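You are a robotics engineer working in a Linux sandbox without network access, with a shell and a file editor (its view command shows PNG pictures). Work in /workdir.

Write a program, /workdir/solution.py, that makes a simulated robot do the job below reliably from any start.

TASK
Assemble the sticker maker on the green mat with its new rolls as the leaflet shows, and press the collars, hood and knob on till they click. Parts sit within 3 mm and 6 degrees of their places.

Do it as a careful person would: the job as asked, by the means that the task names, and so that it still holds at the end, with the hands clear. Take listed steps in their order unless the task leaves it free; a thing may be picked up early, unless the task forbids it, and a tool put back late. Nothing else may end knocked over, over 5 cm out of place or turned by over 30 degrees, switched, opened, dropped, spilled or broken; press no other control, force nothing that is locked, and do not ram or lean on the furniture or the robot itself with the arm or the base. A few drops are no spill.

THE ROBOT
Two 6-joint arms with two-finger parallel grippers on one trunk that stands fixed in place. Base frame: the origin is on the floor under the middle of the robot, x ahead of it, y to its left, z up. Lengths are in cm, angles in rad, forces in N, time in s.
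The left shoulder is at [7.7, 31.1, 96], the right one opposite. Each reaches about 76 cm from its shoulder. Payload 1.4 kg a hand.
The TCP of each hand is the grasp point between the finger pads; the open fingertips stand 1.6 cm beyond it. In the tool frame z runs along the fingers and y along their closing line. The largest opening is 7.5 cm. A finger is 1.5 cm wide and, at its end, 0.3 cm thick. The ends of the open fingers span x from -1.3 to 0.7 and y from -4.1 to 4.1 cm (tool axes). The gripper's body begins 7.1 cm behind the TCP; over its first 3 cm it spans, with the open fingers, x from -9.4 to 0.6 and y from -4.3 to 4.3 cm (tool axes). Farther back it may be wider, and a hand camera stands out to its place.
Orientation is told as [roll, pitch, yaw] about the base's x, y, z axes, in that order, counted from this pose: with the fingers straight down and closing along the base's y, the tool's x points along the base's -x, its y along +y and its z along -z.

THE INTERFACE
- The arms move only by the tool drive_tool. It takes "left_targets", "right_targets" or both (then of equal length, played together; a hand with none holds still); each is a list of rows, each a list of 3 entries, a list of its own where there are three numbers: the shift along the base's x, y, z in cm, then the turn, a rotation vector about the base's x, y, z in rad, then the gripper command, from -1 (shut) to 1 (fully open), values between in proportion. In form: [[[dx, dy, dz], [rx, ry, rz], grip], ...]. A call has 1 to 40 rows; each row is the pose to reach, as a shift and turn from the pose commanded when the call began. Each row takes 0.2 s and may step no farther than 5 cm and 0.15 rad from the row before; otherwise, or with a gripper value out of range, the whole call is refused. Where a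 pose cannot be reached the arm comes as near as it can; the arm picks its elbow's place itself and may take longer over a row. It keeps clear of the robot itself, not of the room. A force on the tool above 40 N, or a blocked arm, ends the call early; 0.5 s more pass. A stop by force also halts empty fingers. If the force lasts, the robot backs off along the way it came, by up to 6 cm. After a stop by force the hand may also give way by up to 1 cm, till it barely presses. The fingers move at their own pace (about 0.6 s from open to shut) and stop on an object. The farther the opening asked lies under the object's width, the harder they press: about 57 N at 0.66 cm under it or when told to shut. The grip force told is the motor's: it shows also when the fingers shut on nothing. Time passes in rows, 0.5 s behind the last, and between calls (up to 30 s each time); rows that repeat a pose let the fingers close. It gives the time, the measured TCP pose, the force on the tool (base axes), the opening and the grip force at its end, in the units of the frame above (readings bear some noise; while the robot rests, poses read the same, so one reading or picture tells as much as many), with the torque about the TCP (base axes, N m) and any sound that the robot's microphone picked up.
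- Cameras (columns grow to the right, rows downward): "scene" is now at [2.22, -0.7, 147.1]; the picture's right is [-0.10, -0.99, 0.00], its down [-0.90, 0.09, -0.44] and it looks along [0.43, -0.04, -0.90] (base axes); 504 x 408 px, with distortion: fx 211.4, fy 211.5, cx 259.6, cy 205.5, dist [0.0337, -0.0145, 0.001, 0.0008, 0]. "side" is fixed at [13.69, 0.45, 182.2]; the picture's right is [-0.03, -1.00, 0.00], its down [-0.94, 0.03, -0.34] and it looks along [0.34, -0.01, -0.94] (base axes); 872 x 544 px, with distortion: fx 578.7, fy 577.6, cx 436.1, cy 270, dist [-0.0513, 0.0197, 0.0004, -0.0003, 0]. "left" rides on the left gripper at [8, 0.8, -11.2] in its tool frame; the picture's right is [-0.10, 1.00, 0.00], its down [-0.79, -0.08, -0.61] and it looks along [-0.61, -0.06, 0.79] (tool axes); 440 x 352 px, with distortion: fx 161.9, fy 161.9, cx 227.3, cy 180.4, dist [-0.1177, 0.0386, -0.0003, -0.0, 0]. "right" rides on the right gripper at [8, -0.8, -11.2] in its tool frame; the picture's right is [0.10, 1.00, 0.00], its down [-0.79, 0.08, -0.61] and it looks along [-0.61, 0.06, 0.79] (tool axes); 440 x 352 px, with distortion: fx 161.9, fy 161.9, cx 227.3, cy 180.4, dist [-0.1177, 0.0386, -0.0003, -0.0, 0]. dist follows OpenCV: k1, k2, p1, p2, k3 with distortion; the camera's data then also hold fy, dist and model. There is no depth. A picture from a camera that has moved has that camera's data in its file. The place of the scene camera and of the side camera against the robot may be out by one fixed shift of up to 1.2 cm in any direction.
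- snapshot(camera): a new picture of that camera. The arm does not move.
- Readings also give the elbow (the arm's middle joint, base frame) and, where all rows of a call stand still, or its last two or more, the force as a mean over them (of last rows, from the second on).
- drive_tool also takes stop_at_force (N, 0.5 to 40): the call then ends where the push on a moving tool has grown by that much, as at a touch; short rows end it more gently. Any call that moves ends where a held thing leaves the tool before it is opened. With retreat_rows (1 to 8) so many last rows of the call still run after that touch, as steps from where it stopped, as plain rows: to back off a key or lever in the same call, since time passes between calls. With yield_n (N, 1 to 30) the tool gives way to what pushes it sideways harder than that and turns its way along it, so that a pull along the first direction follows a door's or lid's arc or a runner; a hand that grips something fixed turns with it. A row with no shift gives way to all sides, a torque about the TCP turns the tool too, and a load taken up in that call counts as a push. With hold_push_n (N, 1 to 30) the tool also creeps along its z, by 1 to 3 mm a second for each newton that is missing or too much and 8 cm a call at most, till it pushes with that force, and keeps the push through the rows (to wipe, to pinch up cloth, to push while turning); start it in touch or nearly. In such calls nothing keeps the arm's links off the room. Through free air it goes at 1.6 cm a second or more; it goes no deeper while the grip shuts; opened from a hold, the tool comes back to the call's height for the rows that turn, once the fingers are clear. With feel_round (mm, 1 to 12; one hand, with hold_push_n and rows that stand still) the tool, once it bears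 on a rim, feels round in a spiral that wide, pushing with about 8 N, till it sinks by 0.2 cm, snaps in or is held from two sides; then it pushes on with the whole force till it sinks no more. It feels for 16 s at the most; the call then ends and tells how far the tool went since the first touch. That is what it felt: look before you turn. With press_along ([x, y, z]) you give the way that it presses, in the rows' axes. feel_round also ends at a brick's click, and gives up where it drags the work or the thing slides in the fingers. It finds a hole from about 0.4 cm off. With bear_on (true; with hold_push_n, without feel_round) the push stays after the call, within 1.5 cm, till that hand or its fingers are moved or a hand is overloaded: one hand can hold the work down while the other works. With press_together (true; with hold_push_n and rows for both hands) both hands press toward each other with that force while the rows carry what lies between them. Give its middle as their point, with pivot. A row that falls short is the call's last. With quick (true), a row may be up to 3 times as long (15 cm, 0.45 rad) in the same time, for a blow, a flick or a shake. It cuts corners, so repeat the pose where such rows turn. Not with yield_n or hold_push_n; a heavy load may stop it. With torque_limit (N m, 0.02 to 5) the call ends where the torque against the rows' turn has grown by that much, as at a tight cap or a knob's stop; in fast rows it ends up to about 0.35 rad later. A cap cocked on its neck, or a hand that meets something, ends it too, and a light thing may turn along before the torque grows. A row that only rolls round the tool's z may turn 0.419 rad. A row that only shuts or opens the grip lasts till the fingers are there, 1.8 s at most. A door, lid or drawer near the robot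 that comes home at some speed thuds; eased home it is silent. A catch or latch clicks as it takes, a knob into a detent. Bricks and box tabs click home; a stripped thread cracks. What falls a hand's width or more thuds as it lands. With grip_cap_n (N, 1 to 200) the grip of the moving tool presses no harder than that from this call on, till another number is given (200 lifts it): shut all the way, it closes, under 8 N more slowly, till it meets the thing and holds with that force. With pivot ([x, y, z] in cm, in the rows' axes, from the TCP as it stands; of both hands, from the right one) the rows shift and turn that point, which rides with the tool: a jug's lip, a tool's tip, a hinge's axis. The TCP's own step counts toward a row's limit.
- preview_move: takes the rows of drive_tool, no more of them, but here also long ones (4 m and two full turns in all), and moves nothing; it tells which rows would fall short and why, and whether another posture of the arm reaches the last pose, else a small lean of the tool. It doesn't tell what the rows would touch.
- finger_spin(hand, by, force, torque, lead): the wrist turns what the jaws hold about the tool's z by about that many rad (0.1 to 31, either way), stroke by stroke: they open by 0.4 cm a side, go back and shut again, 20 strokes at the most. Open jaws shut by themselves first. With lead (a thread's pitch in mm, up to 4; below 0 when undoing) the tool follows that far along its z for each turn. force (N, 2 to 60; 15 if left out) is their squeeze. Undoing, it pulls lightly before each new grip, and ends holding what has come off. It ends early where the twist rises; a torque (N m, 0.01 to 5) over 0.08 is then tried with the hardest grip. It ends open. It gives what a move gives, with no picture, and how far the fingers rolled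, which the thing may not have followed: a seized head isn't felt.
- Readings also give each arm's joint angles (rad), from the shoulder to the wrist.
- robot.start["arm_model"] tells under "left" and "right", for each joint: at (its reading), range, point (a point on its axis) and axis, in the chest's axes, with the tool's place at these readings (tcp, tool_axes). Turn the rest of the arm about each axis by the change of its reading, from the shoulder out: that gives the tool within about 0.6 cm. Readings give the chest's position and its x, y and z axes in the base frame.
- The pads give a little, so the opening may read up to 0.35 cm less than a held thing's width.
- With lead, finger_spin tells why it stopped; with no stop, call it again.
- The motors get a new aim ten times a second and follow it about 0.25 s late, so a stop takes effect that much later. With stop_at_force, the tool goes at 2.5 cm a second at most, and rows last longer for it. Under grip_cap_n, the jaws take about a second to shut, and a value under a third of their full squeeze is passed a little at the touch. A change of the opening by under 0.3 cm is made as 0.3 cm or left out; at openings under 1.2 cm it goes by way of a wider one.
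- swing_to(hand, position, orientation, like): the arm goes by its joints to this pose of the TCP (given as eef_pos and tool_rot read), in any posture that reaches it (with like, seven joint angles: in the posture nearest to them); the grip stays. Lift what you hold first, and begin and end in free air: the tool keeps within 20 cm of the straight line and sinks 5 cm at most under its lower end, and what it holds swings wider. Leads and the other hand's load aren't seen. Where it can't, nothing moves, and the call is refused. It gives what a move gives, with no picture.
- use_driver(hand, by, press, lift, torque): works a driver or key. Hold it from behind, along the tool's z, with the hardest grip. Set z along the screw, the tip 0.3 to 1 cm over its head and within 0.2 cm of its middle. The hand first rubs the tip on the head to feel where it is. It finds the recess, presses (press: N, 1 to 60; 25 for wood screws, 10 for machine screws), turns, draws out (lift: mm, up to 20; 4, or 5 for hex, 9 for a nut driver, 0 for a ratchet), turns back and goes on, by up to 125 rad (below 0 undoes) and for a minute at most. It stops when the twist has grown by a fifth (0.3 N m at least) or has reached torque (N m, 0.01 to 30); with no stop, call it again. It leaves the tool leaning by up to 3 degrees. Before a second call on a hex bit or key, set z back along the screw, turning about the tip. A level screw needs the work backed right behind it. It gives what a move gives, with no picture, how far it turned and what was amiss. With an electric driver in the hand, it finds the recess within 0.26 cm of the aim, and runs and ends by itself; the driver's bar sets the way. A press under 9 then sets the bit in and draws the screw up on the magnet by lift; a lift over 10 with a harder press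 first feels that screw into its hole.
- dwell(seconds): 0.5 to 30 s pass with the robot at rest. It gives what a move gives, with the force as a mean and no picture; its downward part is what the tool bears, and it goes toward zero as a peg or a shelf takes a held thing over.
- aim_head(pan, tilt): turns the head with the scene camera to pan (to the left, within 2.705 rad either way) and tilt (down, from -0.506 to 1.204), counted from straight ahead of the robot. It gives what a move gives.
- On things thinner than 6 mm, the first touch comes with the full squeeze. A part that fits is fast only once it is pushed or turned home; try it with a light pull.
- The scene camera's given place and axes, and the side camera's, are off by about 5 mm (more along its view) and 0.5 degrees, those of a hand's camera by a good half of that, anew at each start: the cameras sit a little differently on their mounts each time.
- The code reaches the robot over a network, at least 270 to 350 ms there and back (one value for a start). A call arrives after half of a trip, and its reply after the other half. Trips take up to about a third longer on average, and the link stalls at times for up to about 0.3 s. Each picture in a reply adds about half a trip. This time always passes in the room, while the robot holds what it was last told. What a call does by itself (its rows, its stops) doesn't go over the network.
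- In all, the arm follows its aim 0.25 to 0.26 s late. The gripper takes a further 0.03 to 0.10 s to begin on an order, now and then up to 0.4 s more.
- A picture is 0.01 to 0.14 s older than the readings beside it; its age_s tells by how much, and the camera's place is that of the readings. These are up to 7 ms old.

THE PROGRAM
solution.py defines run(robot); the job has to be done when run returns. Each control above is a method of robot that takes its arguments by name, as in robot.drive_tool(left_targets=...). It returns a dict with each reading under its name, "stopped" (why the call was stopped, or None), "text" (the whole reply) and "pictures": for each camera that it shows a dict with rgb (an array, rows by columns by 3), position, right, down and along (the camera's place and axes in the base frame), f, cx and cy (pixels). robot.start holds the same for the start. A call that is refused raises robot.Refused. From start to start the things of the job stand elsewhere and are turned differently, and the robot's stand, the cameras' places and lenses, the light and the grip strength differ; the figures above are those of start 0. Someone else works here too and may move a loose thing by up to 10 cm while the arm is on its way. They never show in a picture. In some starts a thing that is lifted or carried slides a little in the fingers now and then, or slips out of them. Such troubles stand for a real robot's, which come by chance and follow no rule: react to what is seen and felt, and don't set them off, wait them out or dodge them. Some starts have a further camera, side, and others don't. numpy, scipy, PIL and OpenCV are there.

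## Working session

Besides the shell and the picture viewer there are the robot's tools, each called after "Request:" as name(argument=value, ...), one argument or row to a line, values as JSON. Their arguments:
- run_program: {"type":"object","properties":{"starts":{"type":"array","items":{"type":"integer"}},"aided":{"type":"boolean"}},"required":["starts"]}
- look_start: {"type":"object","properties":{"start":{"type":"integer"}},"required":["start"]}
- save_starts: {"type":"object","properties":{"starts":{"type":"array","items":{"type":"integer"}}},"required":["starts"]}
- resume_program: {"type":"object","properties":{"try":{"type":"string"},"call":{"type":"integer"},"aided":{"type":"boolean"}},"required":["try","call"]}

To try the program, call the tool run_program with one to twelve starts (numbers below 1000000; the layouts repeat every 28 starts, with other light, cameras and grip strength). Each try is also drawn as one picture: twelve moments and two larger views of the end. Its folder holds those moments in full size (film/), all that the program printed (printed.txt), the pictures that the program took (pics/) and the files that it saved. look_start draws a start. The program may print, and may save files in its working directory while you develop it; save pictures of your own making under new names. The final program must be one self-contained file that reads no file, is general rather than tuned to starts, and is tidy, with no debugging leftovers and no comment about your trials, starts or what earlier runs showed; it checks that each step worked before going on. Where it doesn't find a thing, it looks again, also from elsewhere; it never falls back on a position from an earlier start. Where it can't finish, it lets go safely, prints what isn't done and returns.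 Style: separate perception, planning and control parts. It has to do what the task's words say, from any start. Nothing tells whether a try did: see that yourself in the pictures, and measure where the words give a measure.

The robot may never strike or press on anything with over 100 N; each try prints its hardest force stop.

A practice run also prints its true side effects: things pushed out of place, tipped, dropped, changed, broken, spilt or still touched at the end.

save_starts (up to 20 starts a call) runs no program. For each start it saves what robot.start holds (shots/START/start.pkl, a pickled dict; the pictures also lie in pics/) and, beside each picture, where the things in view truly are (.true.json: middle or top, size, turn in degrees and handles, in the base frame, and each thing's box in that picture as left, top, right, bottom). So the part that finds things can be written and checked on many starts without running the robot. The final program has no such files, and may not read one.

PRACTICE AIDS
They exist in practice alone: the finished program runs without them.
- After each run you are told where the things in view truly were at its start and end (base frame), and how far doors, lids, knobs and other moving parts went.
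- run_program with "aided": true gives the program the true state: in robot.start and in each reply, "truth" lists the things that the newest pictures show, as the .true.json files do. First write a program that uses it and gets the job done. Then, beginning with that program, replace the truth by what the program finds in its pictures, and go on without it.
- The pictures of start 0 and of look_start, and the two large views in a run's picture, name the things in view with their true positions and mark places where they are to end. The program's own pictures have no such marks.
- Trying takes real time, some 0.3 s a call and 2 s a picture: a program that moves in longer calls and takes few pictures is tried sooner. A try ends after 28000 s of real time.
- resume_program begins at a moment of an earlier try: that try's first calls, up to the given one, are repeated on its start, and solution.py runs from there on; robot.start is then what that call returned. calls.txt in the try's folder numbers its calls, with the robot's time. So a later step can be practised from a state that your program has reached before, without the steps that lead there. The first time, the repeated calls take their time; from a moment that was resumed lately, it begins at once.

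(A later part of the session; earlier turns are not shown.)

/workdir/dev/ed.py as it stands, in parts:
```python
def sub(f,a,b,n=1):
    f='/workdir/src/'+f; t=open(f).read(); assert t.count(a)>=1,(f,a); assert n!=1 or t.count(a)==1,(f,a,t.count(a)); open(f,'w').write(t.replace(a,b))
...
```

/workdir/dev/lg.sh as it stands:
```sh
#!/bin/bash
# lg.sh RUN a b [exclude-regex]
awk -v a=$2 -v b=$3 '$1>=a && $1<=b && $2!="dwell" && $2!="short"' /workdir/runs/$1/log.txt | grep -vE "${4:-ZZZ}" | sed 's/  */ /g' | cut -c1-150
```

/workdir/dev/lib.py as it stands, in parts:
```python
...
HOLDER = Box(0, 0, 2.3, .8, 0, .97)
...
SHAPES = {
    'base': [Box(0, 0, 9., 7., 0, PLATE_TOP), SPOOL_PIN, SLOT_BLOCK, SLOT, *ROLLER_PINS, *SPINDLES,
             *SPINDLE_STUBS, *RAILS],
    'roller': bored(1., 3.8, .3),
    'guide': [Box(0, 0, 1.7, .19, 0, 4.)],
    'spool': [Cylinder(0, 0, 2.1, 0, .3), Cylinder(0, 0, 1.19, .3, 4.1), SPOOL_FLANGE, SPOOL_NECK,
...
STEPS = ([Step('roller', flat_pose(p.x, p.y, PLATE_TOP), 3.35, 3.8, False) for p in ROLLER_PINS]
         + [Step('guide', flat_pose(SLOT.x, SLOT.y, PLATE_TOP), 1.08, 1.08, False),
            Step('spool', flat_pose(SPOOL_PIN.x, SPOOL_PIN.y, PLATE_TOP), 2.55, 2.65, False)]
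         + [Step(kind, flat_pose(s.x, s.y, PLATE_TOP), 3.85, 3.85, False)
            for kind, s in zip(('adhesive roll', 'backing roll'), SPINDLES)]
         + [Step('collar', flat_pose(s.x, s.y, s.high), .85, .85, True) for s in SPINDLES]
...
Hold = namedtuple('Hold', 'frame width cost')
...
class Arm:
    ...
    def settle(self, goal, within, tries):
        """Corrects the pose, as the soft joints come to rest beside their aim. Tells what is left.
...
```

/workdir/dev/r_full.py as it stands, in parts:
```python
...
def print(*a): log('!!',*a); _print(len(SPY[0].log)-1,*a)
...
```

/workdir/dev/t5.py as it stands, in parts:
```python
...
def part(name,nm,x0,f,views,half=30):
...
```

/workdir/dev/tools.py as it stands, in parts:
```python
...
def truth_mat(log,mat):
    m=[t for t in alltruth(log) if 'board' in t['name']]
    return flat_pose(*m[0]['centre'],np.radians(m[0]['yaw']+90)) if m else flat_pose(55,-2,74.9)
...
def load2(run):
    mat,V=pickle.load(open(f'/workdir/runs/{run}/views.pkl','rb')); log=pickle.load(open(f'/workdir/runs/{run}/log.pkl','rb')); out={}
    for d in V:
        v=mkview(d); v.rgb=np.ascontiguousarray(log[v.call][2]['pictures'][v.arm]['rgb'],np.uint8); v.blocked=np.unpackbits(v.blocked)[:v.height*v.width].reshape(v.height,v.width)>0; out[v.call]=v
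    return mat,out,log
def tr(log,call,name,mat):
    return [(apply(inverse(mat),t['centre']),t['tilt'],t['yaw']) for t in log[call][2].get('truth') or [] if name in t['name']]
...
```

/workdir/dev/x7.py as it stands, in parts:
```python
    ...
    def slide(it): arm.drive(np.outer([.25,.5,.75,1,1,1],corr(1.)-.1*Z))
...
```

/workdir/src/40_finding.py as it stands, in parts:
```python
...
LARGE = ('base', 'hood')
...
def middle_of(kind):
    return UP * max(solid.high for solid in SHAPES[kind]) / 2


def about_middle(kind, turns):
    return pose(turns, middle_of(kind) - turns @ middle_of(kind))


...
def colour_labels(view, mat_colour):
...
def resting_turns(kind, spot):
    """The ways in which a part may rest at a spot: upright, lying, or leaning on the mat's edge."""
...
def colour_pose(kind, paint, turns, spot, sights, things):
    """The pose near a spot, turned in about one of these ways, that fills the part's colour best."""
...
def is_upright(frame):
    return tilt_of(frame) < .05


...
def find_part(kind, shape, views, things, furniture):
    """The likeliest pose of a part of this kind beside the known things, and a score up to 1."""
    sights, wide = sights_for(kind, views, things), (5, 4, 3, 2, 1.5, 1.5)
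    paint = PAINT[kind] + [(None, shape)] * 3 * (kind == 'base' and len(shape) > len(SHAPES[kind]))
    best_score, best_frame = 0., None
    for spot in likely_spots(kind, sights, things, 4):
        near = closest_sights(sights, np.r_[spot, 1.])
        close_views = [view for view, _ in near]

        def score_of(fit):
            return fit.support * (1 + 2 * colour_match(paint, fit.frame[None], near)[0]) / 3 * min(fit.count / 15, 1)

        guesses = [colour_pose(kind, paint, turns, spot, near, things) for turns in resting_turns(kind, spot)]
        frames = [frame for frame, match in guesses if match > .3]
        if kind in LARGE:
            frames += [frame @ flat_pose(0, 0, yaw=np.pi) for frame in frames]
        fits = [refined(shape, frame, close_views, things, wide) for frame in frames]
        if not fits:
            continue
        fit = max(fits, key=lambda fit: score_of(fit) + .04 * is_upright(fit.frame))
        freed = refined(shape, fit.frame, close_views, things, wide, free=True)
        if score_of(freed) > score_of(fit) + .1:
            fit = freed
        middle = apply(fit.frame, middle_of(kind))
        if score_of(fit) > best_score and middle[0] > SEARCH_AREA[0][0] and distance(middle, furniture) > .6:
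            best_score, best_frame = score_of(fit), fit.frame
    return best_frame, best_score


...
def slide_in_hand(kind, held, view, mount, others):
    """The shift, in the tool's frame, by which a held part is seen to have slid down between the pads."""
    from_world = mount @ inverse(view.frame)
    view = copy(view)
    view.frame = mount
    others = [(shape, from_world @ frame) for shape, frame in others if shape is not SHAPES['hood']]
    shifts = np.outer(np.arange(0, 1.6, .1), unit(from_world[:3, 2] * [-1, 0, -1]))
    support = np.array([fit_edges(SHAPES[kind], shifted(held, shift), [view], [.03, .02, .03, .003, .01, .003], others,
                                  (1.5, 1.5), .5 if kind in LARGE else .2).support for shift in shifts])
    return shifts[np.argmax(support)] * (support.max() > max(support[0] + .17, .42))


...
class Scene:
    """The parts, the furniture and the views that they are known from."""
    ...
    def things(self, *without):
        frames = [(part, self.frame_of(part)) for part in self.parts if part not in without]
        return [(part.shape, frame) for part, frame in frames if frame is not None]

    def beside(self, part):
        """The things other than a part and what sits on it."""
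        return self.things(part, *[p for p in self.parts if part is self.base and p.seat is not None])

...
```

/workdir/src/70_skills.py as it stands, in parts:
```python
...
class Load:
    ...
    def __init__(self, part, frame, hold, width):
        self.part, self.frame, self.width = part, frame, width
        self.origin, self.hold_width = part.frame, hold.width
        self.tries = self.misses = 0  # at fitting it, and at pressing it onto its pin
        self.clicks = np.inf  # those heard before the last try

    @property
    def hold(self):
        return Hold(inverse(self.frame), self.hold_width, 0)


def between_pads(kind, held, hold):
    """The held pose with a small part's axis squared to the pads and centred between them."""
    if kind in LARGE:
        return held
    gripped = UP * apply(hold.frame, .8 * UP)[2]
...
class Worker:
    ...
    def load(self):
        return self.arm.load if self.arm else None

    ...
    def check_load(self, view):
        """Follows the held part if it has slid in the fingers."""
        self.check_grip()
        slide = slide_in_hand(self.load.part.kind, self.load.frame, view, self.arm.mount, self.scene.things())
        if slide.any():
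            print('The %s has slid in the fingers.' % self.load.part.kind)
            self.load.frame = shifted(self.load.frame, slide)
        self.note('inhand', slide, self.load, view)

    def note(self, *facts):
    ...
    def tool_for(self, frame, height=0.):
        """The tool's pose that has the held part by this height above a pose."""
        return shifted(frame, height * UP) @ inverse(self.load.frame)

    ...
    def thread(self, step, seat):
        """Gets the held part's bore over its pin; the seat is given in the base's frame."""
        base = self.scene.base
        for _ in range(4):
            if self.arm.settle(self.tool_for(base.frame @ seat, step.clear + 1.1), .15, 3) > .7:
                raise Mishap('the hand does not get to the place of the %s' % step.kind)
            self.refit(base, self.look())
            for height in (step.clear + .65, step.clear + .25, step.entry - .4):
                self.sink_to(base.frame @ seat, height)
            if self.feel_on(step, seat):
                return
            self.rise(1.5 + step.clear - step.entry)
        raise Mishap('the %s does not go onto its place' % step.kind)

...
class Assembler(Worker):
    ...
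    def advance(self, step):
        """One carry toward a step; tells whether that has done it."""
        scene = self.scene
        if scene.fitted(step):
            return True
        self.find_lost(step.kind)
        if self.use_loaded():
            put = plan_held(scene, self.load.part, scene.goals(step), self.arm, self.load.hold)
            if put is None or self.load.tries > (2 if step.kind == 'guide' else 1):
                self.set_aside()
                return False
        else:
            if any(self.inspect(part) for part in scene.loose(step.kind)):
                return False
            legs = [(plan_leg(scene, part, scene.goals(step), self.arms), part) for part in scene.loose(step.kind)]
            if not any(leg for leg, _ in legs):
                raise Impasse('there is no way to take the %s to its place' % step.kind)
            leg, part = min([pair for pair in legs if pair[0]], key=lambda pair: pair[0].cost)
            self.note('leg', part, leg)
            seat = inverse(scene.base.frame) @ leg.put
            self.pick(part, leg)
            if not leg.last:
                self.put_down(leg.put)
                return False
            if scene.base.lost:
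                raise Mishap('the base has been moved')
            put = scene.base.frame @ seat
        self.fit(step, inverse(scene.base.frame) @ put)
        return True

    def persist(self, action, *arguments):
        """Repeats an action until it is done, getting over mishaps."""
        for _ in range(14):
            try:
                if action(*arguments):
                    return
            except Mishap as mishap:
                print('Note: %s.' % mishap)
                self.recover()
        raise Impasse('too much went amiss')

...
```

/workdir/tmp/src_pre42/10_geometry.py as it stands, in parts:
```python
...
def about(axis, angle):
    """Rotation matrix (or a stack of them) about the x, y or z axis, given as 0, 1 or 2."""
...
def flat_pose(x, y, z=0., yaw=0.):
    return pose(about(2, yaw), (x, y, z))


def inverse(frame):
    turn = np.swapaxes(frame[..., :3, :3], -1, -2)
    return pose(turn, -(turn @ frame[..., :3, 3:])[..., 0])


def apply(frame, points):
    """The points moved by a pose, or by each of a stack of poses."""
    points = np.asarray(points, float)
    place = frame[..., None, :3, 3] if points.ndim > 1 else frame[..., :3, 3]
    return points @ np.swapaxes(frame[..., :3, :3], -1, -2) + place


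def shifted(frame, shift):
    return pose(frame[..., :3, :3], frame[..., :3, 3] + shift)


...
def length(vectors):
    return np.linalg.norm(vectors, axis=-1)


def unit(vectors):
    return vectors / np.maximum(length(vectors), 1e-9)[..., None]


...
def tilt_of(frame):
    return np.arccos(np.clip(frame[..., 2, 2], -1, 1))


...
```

```bash
cd /workdir/dev; ./lg.sh 044_start37 160 260 "inhand" | head -60; echo; ./lg.sh 044_start31 295 345 | head -50
```

```text
 163 refit guide [0.3 -0.1 -0.0 | 0.0 -0.0 0.2] 0.66 n120 T(-0.4 0.3 0.0 t0/0) 
 163 grasp [0.3 0.6 1.0 | -0.2 -0.1 0.0]
 165 held [-0.4 0.0 -0.8 | -0.0 -0.1 -0.0] [0.0 -0.8 0.0 | -0.2 -0.0 0.1] 3.29
 168 !! TEST DROP guide [ 1. 2. 11.]
 169 !! Note: test.
 169 !! Note: the guide slipped out of the fingers.
 183 LEG guide left c27.2 w3.4 take y-90 p46 [-4.33 -6.43] t90 put y-150 p-44 [-2. -2.] t0 relay
 185 refit guide [-0.2 -0.1 0.0 | -0.0 -0.0 -0.3] 0.41 n320 T(2.8 3.0 0.1 t90/90) 
 187 refit guide [0.1 6.0 0.0 | 0.0 0.0 0.1] 0.44 n298 T(2.8 -3.1 0.1 t90/90) 
 191 refit guide [-0.0 -0.1 0.0 | 0.0 0.0 -0.0] 0.43 n266 T(2.8 -3.0 0.1 t90/90) 
 191 grasp [-0.0 -1.3 -1.4 | 0.1 0.3 -0.0]
 193 !! Note: the fingers did not shut on the guide.
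 207 LEG guide right c34.6 w3.4 take y91 p26 [-4.48 -2.51] t90 put y-0 p26 [ 0. -12.] t90 relay
 210 refit guide [0.0 -0.0 -0.0 | -0.0 -0.0 0.1] 0.41 n327 T(2.9 3.7 0.1 t90/90) 
 212 refit guide [0.1 0.1 -0.0 | -0.0 -0.0 0.2] 0.39 n314 T(2.8 3.6 0.1 t90/90) 
 216 refit guide [0.1 0.1 0.0 | -0.0 -0.0 -0.0] 0.39 n307 T(2.7 3.5 0.1 t90/90) 
 217 grasp [0.3 0.8 0.2 | 0.0 0.0 0.1]
 219 !! Note: the fingers did not shut on the guide.
 233 LEG guide right c36.5 w3.4 take y90 p46 [-4.55 -1.86] t90 put y-0 p46 [ 2. -4.] t90 relay
 235 refit guide [-0.2 -0.1 -0.0 | 0.0 -0.0 0.3] 0.46 n306 T(2.9 -2.9 0.1 t90/90) 
 237 refit guide [0.0 -0.1 -0.0 | -0.0 -0.0 0.0] 0.51 n280 T(2.9 -2.8 0.1 t90/90) 
 241 refit guide [0.1 0.0 -0.0 | -0.0 -0.0 -0.2] 0.50 n252 T(2.9 -2.8 0.1 t90/90) 
 242 grasp [-0.8 1.0 -0.9 | -0.1 0.0 -0.1]
 244 !! Note: the fingers did not shut on the guide.

 295 pressed [-0.0 0.8 0.3 | 0.2 -0.1 0.0]
 298 seated spool [-0.7 -0.5 -0.1 | -0.3 0.1 0.0] 0.77 n187 T(-0.3 -0.1 0.4 t0/0) [0.77, 0.77, 0.22, 0.24, 0.21, 0.26]
 298 LEG adhesive roll left c5.1 w5.0 take y36 p25 [-12.77 17.5 ] t0 put y-24 p25 [8.11 1.57] t0 
 301 refit adhesive roll [-0.1 0.5 0.0 | 0.0 -0.0 -0.0] 0.79 n129 T(-0.2 -0.5 -0.0 t0/0) 
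 303 refit adhesive roll [-0.1 -0.2 -0.0 | 0.0 0.0 -0.0] 0.82 n130 T(-0.1 -0.3 -0.0 t0/0) 
 307 refit adhesive roll [-0.1 0.1 -0.0 | 0.0 0.0 0.0] 0.76 n129 T(-0.0 -0.4 -0.0 t0/0) 
 307 grasp [0.2 -0.1 1.1 | -0.3 -0.4 -0.0]
 309 held [-0.8 -0.0 -0.7 | -0.0 -0.0 -0.1] [0.0 -0.0 0.0 | -0.1 -0.0 0.1] 4.8
 311 inhand w4.73 T(-1.0 -0.8 -22.6 t0/1) 
 313 inhand w4.73 T(-0.4 -0.2 -22.8 t1/0) 
 313 refit base [0.0 0.4 0.0 | -0.0 -0.0 0.2] 0.55 n461 
 316 inhand w4.73 T(-1.2 0.2 -21.9 t2/1) 
 316 refit base [0.0 0.0 0.0 | -0.0 -0.0 0.0] 0.55 n444 
 320 inhand w4.72 T(-3.6 1.6 -21.3 t12/2) 
 320 refit base [0.0 -0.2 0.0 | -0.0 -0.0 0.1] 0.59 n417 
 320 touch [6.4 -2.9 48.6 | -0.6 -1.6 -0.3]
 320 peck 0
 322 inhand w4.73 T(-3.7 1.6 -20.9 t11/2) 
 322 refit base [0.1 -0.2 0.0 | -0.0 -0.0 -0.0] 0.60 n421 
 322 touch [5.8 -2.4 48.6 | -0.0 -1.6 0.6]
 322 peck 0
 324 inhand w4.73 T(-3.3 1.4 -21.2 t10/1) 
 324 refit base [0.0 0.0 0.0 | -0.0 -0.0 0.0] 0.63 n420 
 324 touch [5.2 -2.1 47.8 | 0.1 -1.0 0.2]
 324 peck 0
 326 inhand w4.73 T(-2.9 1.0 -21.2 t9/1) 
 326 refit base [0.0 -0.1 0.0 | -0.0 -0.0 0.0] 0.61 n417 
 326 touch [4.5 -2.1 46.8 | -0.4 -1.0 -0.3]
 326 peck 0
 328 inhand w4.73 T(-2.4 0.7 -21.8 t8/1) 
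 328 refit base [0.0 -0.1 0.0 | -0.0 -0.0 0.1] 0.61 n414 
 328 touch [3.9 -1.9 45.4 | -0.3 -0.7 0.1]
 328 peck 0
 330 inhand w4.73 T(-2.6 0.5 -21.9 t6/1) 
 330 refit base [0.0 -0.0 0.0 | 0.0 -0.0 -0.0] 0.61 n420 
 330 touch [3.4 -1.2 42.5 | -0.2 -1.0 0.3]
 330 peck 0
 332 inhand w4.73 T(-1.4 -0.4 -21.6 t1/1) 
 332 refit base [-3.2 1.2 0.0 | 0.0 -0.0 -0.9] 0.59 n427 
 332 touch [0.1 -0.3 22.3 | 0.2 1.4 0.9]
 335 lowered [0.2 -0.5 20.6 | 0.2 0.0 -0.0]
 336 press 0 -0.03 [-7.1, 4.1, 27.5]
 337 pressed [0.2 -0.8 20.5 | 0.2 -0.1 -0.2]
 338 !! Note: the left hand was stopped (stopped in row 1 (left hand): the force on the tool passed its limit at 40 N (the readings are from after the
 339 LEG backing roll left c4.9 w5.0 take y10 p20 [ 5.24 28.52] t0 put y-65 p20 [9.45 8.03] t0 
 341 refit backing roll [-0.3 0.0 0.0 | 0.0 -0.0 -0.0] 0.77 n129 T(-0.1 -0.2 -0.0 t0/0) 
 343 refit backing roll [0.1 -0.2 0.0 | 0.0 -0.0 0.0] 0.67 n131 T(-0.2 -0.1 -0.0 t0/0) 
```

```bash
cd /workdir; cat src/30_shapes.py | head -120
```

```text
# =============================================================================================
# Perception: the shapes of the parts, and fitting them to edges in the pictures
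# =============================================================================================

# Upright solids in a part's own frame, whose origin is the middle of its underside.
# A cylinder or box of no height is only a line on a face, such as the rim of a hole.
Cylinder = namedtuple('Cylinder', 'x y radius low high')
Box = namedtuple('Box', 'x y half_x half_y low high')

PLATE_TOP = 1.
ROLLER_PINS = [Cylinder(1.2, y, .29, PLATE_TOP, 4.23) for y in (1.05, -1.05)]
SPINDLES = [Cylinder(-5.02, y, .6, PLATE_TOP, 4.85) for y in (3.3, -3.3)]
SPINDLE_STUBS = [Cylinder(s.x, s.y, .38, s.high, 5.7) for s in SPINDLES]
SPOOL_PIN = Cylinder(5.5, 3.4, .39, PLATE_TOP, 3.43)
SLOT_BLOCK = Box(5.6, -1.6, 2.1, .56, PLATE_TOP, 2.08)
SLOT = Box(5.6, -1.6, 1.73, .23, 2.08, 2.08)
RAILS = ([Box(0, y, 7., .16, PLATE_TOP, 1.7) for y in (6.45, -6.45)]
         + [Box(x, 0, .16, 5., PLATE_TOP, 1.7) for x in (8.45, -8.45)])
HOOD_SHELL = Box(0, 0, 9., 7., 0, 5.3)
HOOD_BAR = Box(0, 0, 1.93, .63, 5.3, 7.2)
HOOD_RING = [Cylinder(SPOOL_PIN.x, SPOOL_PIN.y, radius, 5.33, 5.33) for radius in (.81, 1.13)]
HOLDER = Box(0, 0, 2.3, .8, 0, .97)
TRUNK = Box(0, 0, TRUNK_FRONT, 40., 60., TRUNK_TOP)
SPOOL_FLANGE = Cylinder(0, 0, 2.1, 4.1, 5.)
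SPOOL_NECK = Cylinder(0, 0, .69, 5., 5.5)
SPOOL_STUB = Cylinder(0, 0, .39, 5.5, 6.5)


def bored(radius, height, bore):
    return [Cylinder(0, 0, radius, 0, height)] + [Cylinder(0, 0, bore, z, z) for z in (0, height)]


SHAPES = {
    'base': [Box(0, 0, 9., 7., 0, PLATE_TOP), SPOOL_PIN, SLOT_BLOCK, SLOT, *ROLLER_PINS, *SPINDLES,
             *SPINDLE_STUBS, *RAILS],
    'roller': bored(1., 3.8, .3),
    'guide': [Box(0, 0, 1.7, .19, 0, 4.)],
    'spool': [Cylinder(0, 0, 2.1, 0, .3), Cylinder(0, 0, 1.19, .3, 4.1), SPOOL_FLANGE, SPOOL_NECK,
              SPOOL_STUB, Cylinder(0, 0, .41, 0, 0)],
    'adhesive roll': bored(2.5, 3.8, .62),
    'backing roll': bored(2.5, 3.8, .62),
    'collar': bored(1.18, .95, .36),
    'hood': [HOOD_SHELL, HOOD_BAR, *HOOD_RING],
    'knob': bored(1.66, 1.8, .38)[:2],
}


def volume_points(shape, step, inset=0.):
    """Points all through a shape and on its faces, which lie by the inset within the true ones."""
    clouds = []
    for solid in shape:
        half = np.array([solid[2], solid[-3], (solid.high - solid.low) / 2])
        if half[2] == 0:
            continue
        half = np.maximum(half - inset, .02)
        axes = [np.linspace(-1, 1, max(int(np.ceil(2 * h / step)) + 1, 3 if k < 2 else 2)) for k, h in enumerate(half)]
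        cloud = np.stack(np.meshgrid(*axes), -1).reshape(-1, 3)
        if isinstance(solid, Cylinder):
            cloud[:, :2] = unit(cloud[:, :2]) * abs(cloud[:, :2]).max(1)[:, None]
        clouds.append(cloud * half + [solid.x, solid.y, (solid.low + solid.high) / 2])
    return np.vstack(clouds) if clouds else np.zeros((0, 3))


def distance(points, things, most=3.):
    """Signed distance from points to the nearest of the things, given as (shape, pose), up to most."""
    flat = points.reshape(-1, 3)
    nearest = np.array(np.broadcast_to(most, points.shape[:-1]), float).ravel()
    for shape, frame in things:
        solids = [solid for solid in shape if solid.high > solid.low]
        reach = np.max([(abs(s.x) + s[2], abs(s.y) + s[-3], max(s.high, -s.low)) for s in solids], 0)
        local = (flat - frame[:3, 3]) @ frame[:3, :3]
        beyond = abs(local) - reach
        near = np.flatnonzero((beyond[:, 0] < nearest) & (beyond[:, 1] < nearest) & (beyond[:, 2] < nearest))
        x, y, z = local[near].T
        for solid in solids:
            above = np.maximum(z - solid.high, solid.low - z)
            if isinstance(solid, Cylinder):
                beside = np.hypot(x - solid.x, y - solid.y) - solid.radius
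            else:
                beside = outside(abs(x - solid.x) - solid.half_x, abs(y - solid.y) - solid.half_y)
            nearest[near] = np.minimum(nearest[near], outside(beside, above))
    return nearest.reshape(points.shape[:-1])


def outside(a, b):
    """Signed distance to a corner, from the signed distances to its two faces."""
    return np.hypot(np.maximum(a, 0), np.maximum(b, 0)) + np.minimum(np.maximum(a, b), 0)


def edge_points(shape, eye, step):
    """Points on a shape's edges and outline as seen from the eye, and the edges' directions."""
    points, directions = [], []

    def add_line(start, end):
        count = int(length(end - start) / step)
        points.append(start + np.outer((np.arange(count) + .5) / max(count, 1), end - start))
        directions.append(np.tile(unit(end - start), (count, 1)))

    for solid in shape:
        foot, rise = np.array([solid.x, solid.y, solid.low]), UP * (solid.high - solid.low)
        if isinstance(solid, Cylinder):
            angles = np.linspace(0, 2 * np.pi, max(8, int(2 * np.pi * solid.radius / step)), endpoint=False)
            spokes = about(2, angles)
            for z in {solid.low, solid.high}:
                points.append(spokes[..., 0] * solid.radius + [solid.x, solid.y, z])
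                directions.append(spokes[..., 1])
            sight = eye - foot
            spread = np.arccos(min(solid.radius / max(length(sight[:2]), 1e-6), 1))
            for angle in np.arctan2(sight[1], sight[0]) + np.array([-spread, spread]):
                start = foot + about(2, angle)[:, 0] * solid.radius
                add_line(start, start + rise)
        else:
            corners = foot + np.array([[1, 1, 0], [1, -1, 0], [-1, -1, 0], [-1, 1, 0]]) * [solid.half_x, solid.half_y, 0]
            for start, end in zip(corners, np.roll(corners, 1, 0)):
                add_line(start, start + rise)
                for z in {0, rise[2]}:
                    add_line(start + UP * z, end + UP * z)
    return np.vstack(points), np.vstack(directions)
```

```bash
cd /workdir/dev; cat > /tmp/e.py <<'EOF'
from ed import *
sub('40_finding.py',"""        guesses = [colour_pose(kind, paint, turns, spot, near, things) for turns in resting_turns(kind, spot)]
        frames = [frame for frame, match in guesses if match > .3]
        if kind in LARGE:
            frames += [frame @ flat_pose(0, 0, yaw=np.pi) for frame in frames]
""","""        guesses = [colour_pose(kind, paint if is_upright(turns[0]) else [(paint[0][0], SHAPES[kind])], turns, spot, near, things)
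                   for turns in resting_turns(kind, spot)]
        frames = [frame for frame, match in guesses if match > .3]
        if kind in LARGE:
            frames += [frame @ flat_pose(0, 0, yaw=np.pi) for frame in frames]
        if kind == 'guide':
            frames += [frame @ about_middle(kind, about(1, np.pi / 2)) for frame in frames if not is_upright(frame)]
""")
sub('40_finding.py',"""    shifts = np.outer(np.arange(0, 1.6, .1), unit(from_world[:3, 2] * [-1, 0, -1]))
""","""    shifts = np.outer(np.arange(0, np.clip(1.6 * middle_of(kind)[2], 1.5, 3), .1), unit(from_world[:3, 2] * [-1, 0, -1]))
""")
sub('70_skills.py',"""        self.clicks = np.inf  # those heard before the last try
""","""        self.clicks = np.inf  # those heard before the last try
        self.slid = False
""")
sub('70_skills.py',"""        return Hold(inverse(self.frame), self.hold_width, 0)
""","""        return Hold(inverse(self.frame), self.hold_width, 0)

    @property
    def patience(self):
        \"\"\"How often it is tried before it is gripped anew. The guide is hard to set down.\"\"\"
        return 3 if self.part.kind == 'guide' else 1 if self.slid else 2
""")
sub('70_skills.py',"""            self.load.frame = shifted(self.load.frame, slide)
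""","""            self.load.frame = shifted(self.load.frame, slide)
        self.load.slid |= slide.any() or self.arm.width < self.load.width - .06
""")
sub('70_skills.py',"""        for _ in range(4):
            if self.arm.settle(self.tool_for(base.frame @ seat, step.clear + 1.1), .15, 3) > .7:""","""        for _ in range(self.load.patience + 1):
            if self.arm.settle(self.tool_for(base.frame @ seat, step.clear + 1.1), .15, 3) > .7:""")
sub('70_skills.py',"self.load.tries > (2 if step.kind == 'guide' else 1):","self.load.tries >= self.load.patience:")
sub('70_skills.py',"for _ in range(14):","for _ in range(20):")
EOF
PYTHONPATH=. python /tmp/e.py; python build.py r_full.py; grep -n "def tilt_of" -A3 ../src/10_geometry.py
cat > t73.py <<'EOF'
from tools import *
def scene_at(v):
    sc=Scene(); b=v.things[0][1]
    for p,(k,f) in zip(sc.parts,v.things):
        st=[s for s in STEPS if s.kind==k and f is not None and b is not None and length((b@s.seat-f)[:3,3])<.01]
        if st: p.seat=st[0].seat
        else: p.frame=f
    return sc
def prep(v):
    v.labels=colour_labels(v,v.mat_colour); v.tinted=np.zeros_like(v.blocked); v.taken=v.tinted; return v
if __name__=='__main__':
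  for d in sorted(glob.glob('/workdir/runs/04[0-4]_*')):
    run=os.path.basename(d); L=open(d+'/log.txt').read().split('\n')
    legs=[int(l.split()[0]) for l in L if 'LEG guide' in l and ' t90 put' in l]
    if not legs: continue
    mat,V,log=load2(run); Mt=truth_mat(log,mat)
    for c in legs:
        vs=[prep(V[k]) for k in V if c-13<=k<=c and V[k].on_grid and not V[k].load]
        if not vs: continue
        sc=scene_at(vs[-1]); g=sc.parts[2]; old=g.frame; g.frame=None
        f,s=find_part('guide',SHAPES['guide'],vs,sc.beside(g),[([HOLDER],flat_pose(100,0))])
        T=[t for k in range(c-13,c+3) for t in tr(log,k,'guide',Mt)]
        print(run,c,len(vs),'score %.2f'%s,f is not None and ((apply(f,middle_of('guide'))-T[-1][0])*10,np.degrees(tilt_of(f)).round(),np.degrees(np.arctan2(f[1,2],f[0,2])).round()),old is not None and np.degrees(np.arctan2(old[1,2],old[0,2])).round())
EOF
python t73.py; ./lg.sh 044_start31 1 130 "inhand" | grep -v "refit base" | head -60
```

```text
2315 lines
80:def tilt_of(frame):
81-    return np.arccos(np.clip(frame[..., 2, 2], -1, 1))
82-
83-
044_start37 183 6 score 0.75 (array([ 0.34,  0.15, -0.09]), np.float64(90.0), np.float64(-0.0)) 0.0
044_start37 207 6 score 0.77 (array([ 0.07, -0.55, -0.09]), np.float64(90.0), np.float64(1.0)) 0.0
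044_start37 233 6 score 0.75 (array([ 0.07, -0.06, -0.1 ]), np.float64(90.0), np.float64(1.0)) -90.0
044_start37 277 7 score 0.77 (array([ 0.2 , -0.16, -0.09]), np.float64(90.0), np.float64(0.0)) -89.0
044_start37 307 4 score 0.74 (array([ 0.65,  0.5 , -0.1 ]), np.float64(90.0), np.float64(-90.0)) 90.0
044_start37 335 6 score 0.76 (array([ 1.09, -0.08, -0.1 ]), np.float64(90.0), np.float64(-90.0)) 90.0
 34 LEG base left c5.1 w2.7 take y-14 p22 [9.34 2.51] t0 put y-14 p22 [4. 6.] t0 
 46 grasp [-0.1 0.6 -1.1 | -0.1 -0.1 -0.1]
 48 held [0.6 -0.1 0.3 | 0.1 -0.2 -0.1] [0.0 0.0 0.0 | 0.0 0.0 0.0] 2.62
 66 LEG collar left c13.1 w2.4 take y-1 p26 [16.26 17.98] t34 put y-0 p54 [12.01 18. ] t6 relay
 68 refit collar [-0.1 0.0 -0.2 | -0.3 1.2 0.2] 0.67 n173 T(-0.3 0.1 -0.3 t36/36) 
 70 refit collar [-0.3 -0.1 0.3 | -0.0 0.2 0.0] 0.66 n173 T(-0.0 0.2 -0.6 t36/36) 
 75 refit collar [0.4 0.1 -0.4 | 0.0 -0.6 -0.0] 0.69 n177 T(0.6 0.1 -0.2 t36/35) 
 77 !! Note: the hand does not get to the collar.
 78 LEG collar left c14.8 w2.4 take y-17 p26 [16.27 17.99] t35 put y30 p54 [ 6.01 20. ] t6 relay
 80 refit collar [-0.2 -0.0 0.2 | -0.1 0.0 0.1] 0.69 n180 T(0.8 0.1 -0.4 t36/35) 
 84 refit collar [-0.2 0.0 0.1 | 0.2 -0.1 -0.2] 0.71 n171 T(1.0 0.1 -0.5 t36/35) 
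 89 !! Note: the hand does not get to the collar.
 90 LEG collar left c16.1 w2.4 take y-1 p25 [16.22 17.99] t35 put y30 p54 [ 6.01 20. ] t6 relay
 93 refit collar [0.3 0.4 -0.2 | -0.2 -0.3 0.1] 0.69 n169 T(0.7 -0.3 -0.3 t36/35) 
 95 refit collar [-0.2 -0.6 0.1 | 0.2 0.5 -0.2] 0.69 n171 T(0.9 0.3 -0.4 t36/35) 
 101 refit collar [0.1 0.0 0.0 | -0.0 -0.3 -0.0] 0.77 n171 T(0.9 0.3 -0.5 t36/35) 
 104 refit collar [-0.4 0.1 0.2 | 0.0 0.0 -0.0] 0.79 n172 T(1.3 0.2 -0.7 t36/35) 
 109 refit collar [0.6 0.0 -0.4 | -0.2 -0.5 0.1] 0.79 n179 T(0.7 0.1 -0.3 t36/35) 
 111 grasp [3.7 -0.5 -4.9 | -0.0 -0.1 -0.1]
 111 !! Note: the hand does not get to the collar.
 112 LEG collar left c17.1 w2.4 take y16 p31 [16.26 17.99] t35 put y30 p54 [ 6.02 20.01] t11 relay
 118 refit collar [0.2 -0.1 -0.1 | -0.1 -0.6 0.1] 0.77 n172 T(0.5 0.2 -0.2 t36/34) 
 122 refit collar [1.0 0.1 -0.7 | 0.0 -0.0 -0.0] 0.80 n175 T(-0.5 0.1 0.4 t35/34) 
 124 !! Note: the hand does not get to the collar.
 125 LEG collar left c17.4 w2.4 take y-17 p27 [16.39 17.99] t34 put y30 p54 [ 6.01 20. ] t6 relay
 129 refit collar [-1.0 0.1 0.6 | 0.1 0.6 -0.1] 0.75 n182 T(0.4 -0.0 -0.1 t35/35) 
```

```bash
cd /workdir/dev; grep short ../runs/044_start31/log.txt | head; cat > /tmp/a.py <<'EOF'
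from tools import *
mat,V,log=load2('044_start31')
for c in list(range(70,78))+list(range(103,112))+list(range(128,140)):
    n,k,r=log[c]
    if n=='drive_tool':
        t=k['left_targets']; print(c,len(t),np.array(t[-1][0]),np.array(t[-1][1]),'->',np.array(r['left_eef_pos']),np.array(r['left_tool_rot']),np.array(r['left_joint angles']),np.array(r['left_wrist_force']))
EOF
PYTHONPATH=. python /tmp/a.py; grep -n "def joint_margin" -B2 -A14 ../src/10_geometry.py; grep -n "RANGE\|LIMIT" ../src/10_geometry.py | head
```

```text
 901 short 78 ["left hand out of reach, approached as far as the arm can: row 2 (row 2: the arm can't take that pose"]
 901 short 86 ["left hand out of reach, approached as far as the arm can: row 1 (row 1: the arm can't take that pose"]
 901 short 88 ['left hand out of reach, approached as far as the arm can: row 1 (row 1: the arm is stretched; short ']
 901 short 90 ['left hand out of reach, approached as far as the arm can: row 1 (row 1: the arm is stretched; short ']
 901 short 96 ['left hand out of reach, approached as far as the arm can: row 1 (row 1: the arm is stretched; short ']
 901 short 111 ["left hand out of reach, approached as far as the arm can: row 1 (row 1: the arm can't take that pose"]
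 901 short 114 ["left hand out of reach, approached as far as the arm can: row 6 (row 6: the arm can't take that pose"]
 901 short 119 ["left hand out of reach, approached as far as the arm can: row 2 (row 2: the arm can't take that pose"]
 901 short 475 ['left hand out of reach, approached as far as the arm can: row 15 (row 15: joint 4 at its end (1 is a']
 901 short 482 ["left hand out of reach, approached as far as the arm can: row 2 (row 2: the arm can't take that pose"]
145-
146-
147:def joint_margin(q):
148-    """How far the joints are from their limits; a nearly straight elbow counts for less."""
149-    room = np.minimum(q - JOINT_LOW, JOINT_HIGH - q)
150-    room[..., 2] *= 0.3
151-    return room.min(-1)
152-
153-
154-def within_limits(q):
155-    return np.clip(q, JOINT_LOW + [.04, .04, .1, .04, .04, .04], JOINT_HIGH - .04)
156-
157-
158-def wrist_lever(q, side):
159-    """The longer of the levers that an upright force at the TCP has on the wrist's two hinges."""
160-    heights = forward(q[..., None, :] + .01 * np.eye(6)[[0, 3, 4]], side)[..., 2, 3]
161-    return abs(heights - heights[..., :1]).max(-1) / .01Traceback (most recent call last):
  File "/tmp/a.py", line 1, in <module>
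    from tools import *
  File "/workdir/dev/tools.py", line 3, in <module>
    from lib import *
  File "/workdir/dev/lib.py", line 12, in <module>
    import cv2
ModuleNotFoundError: No module named 'cv2'
```

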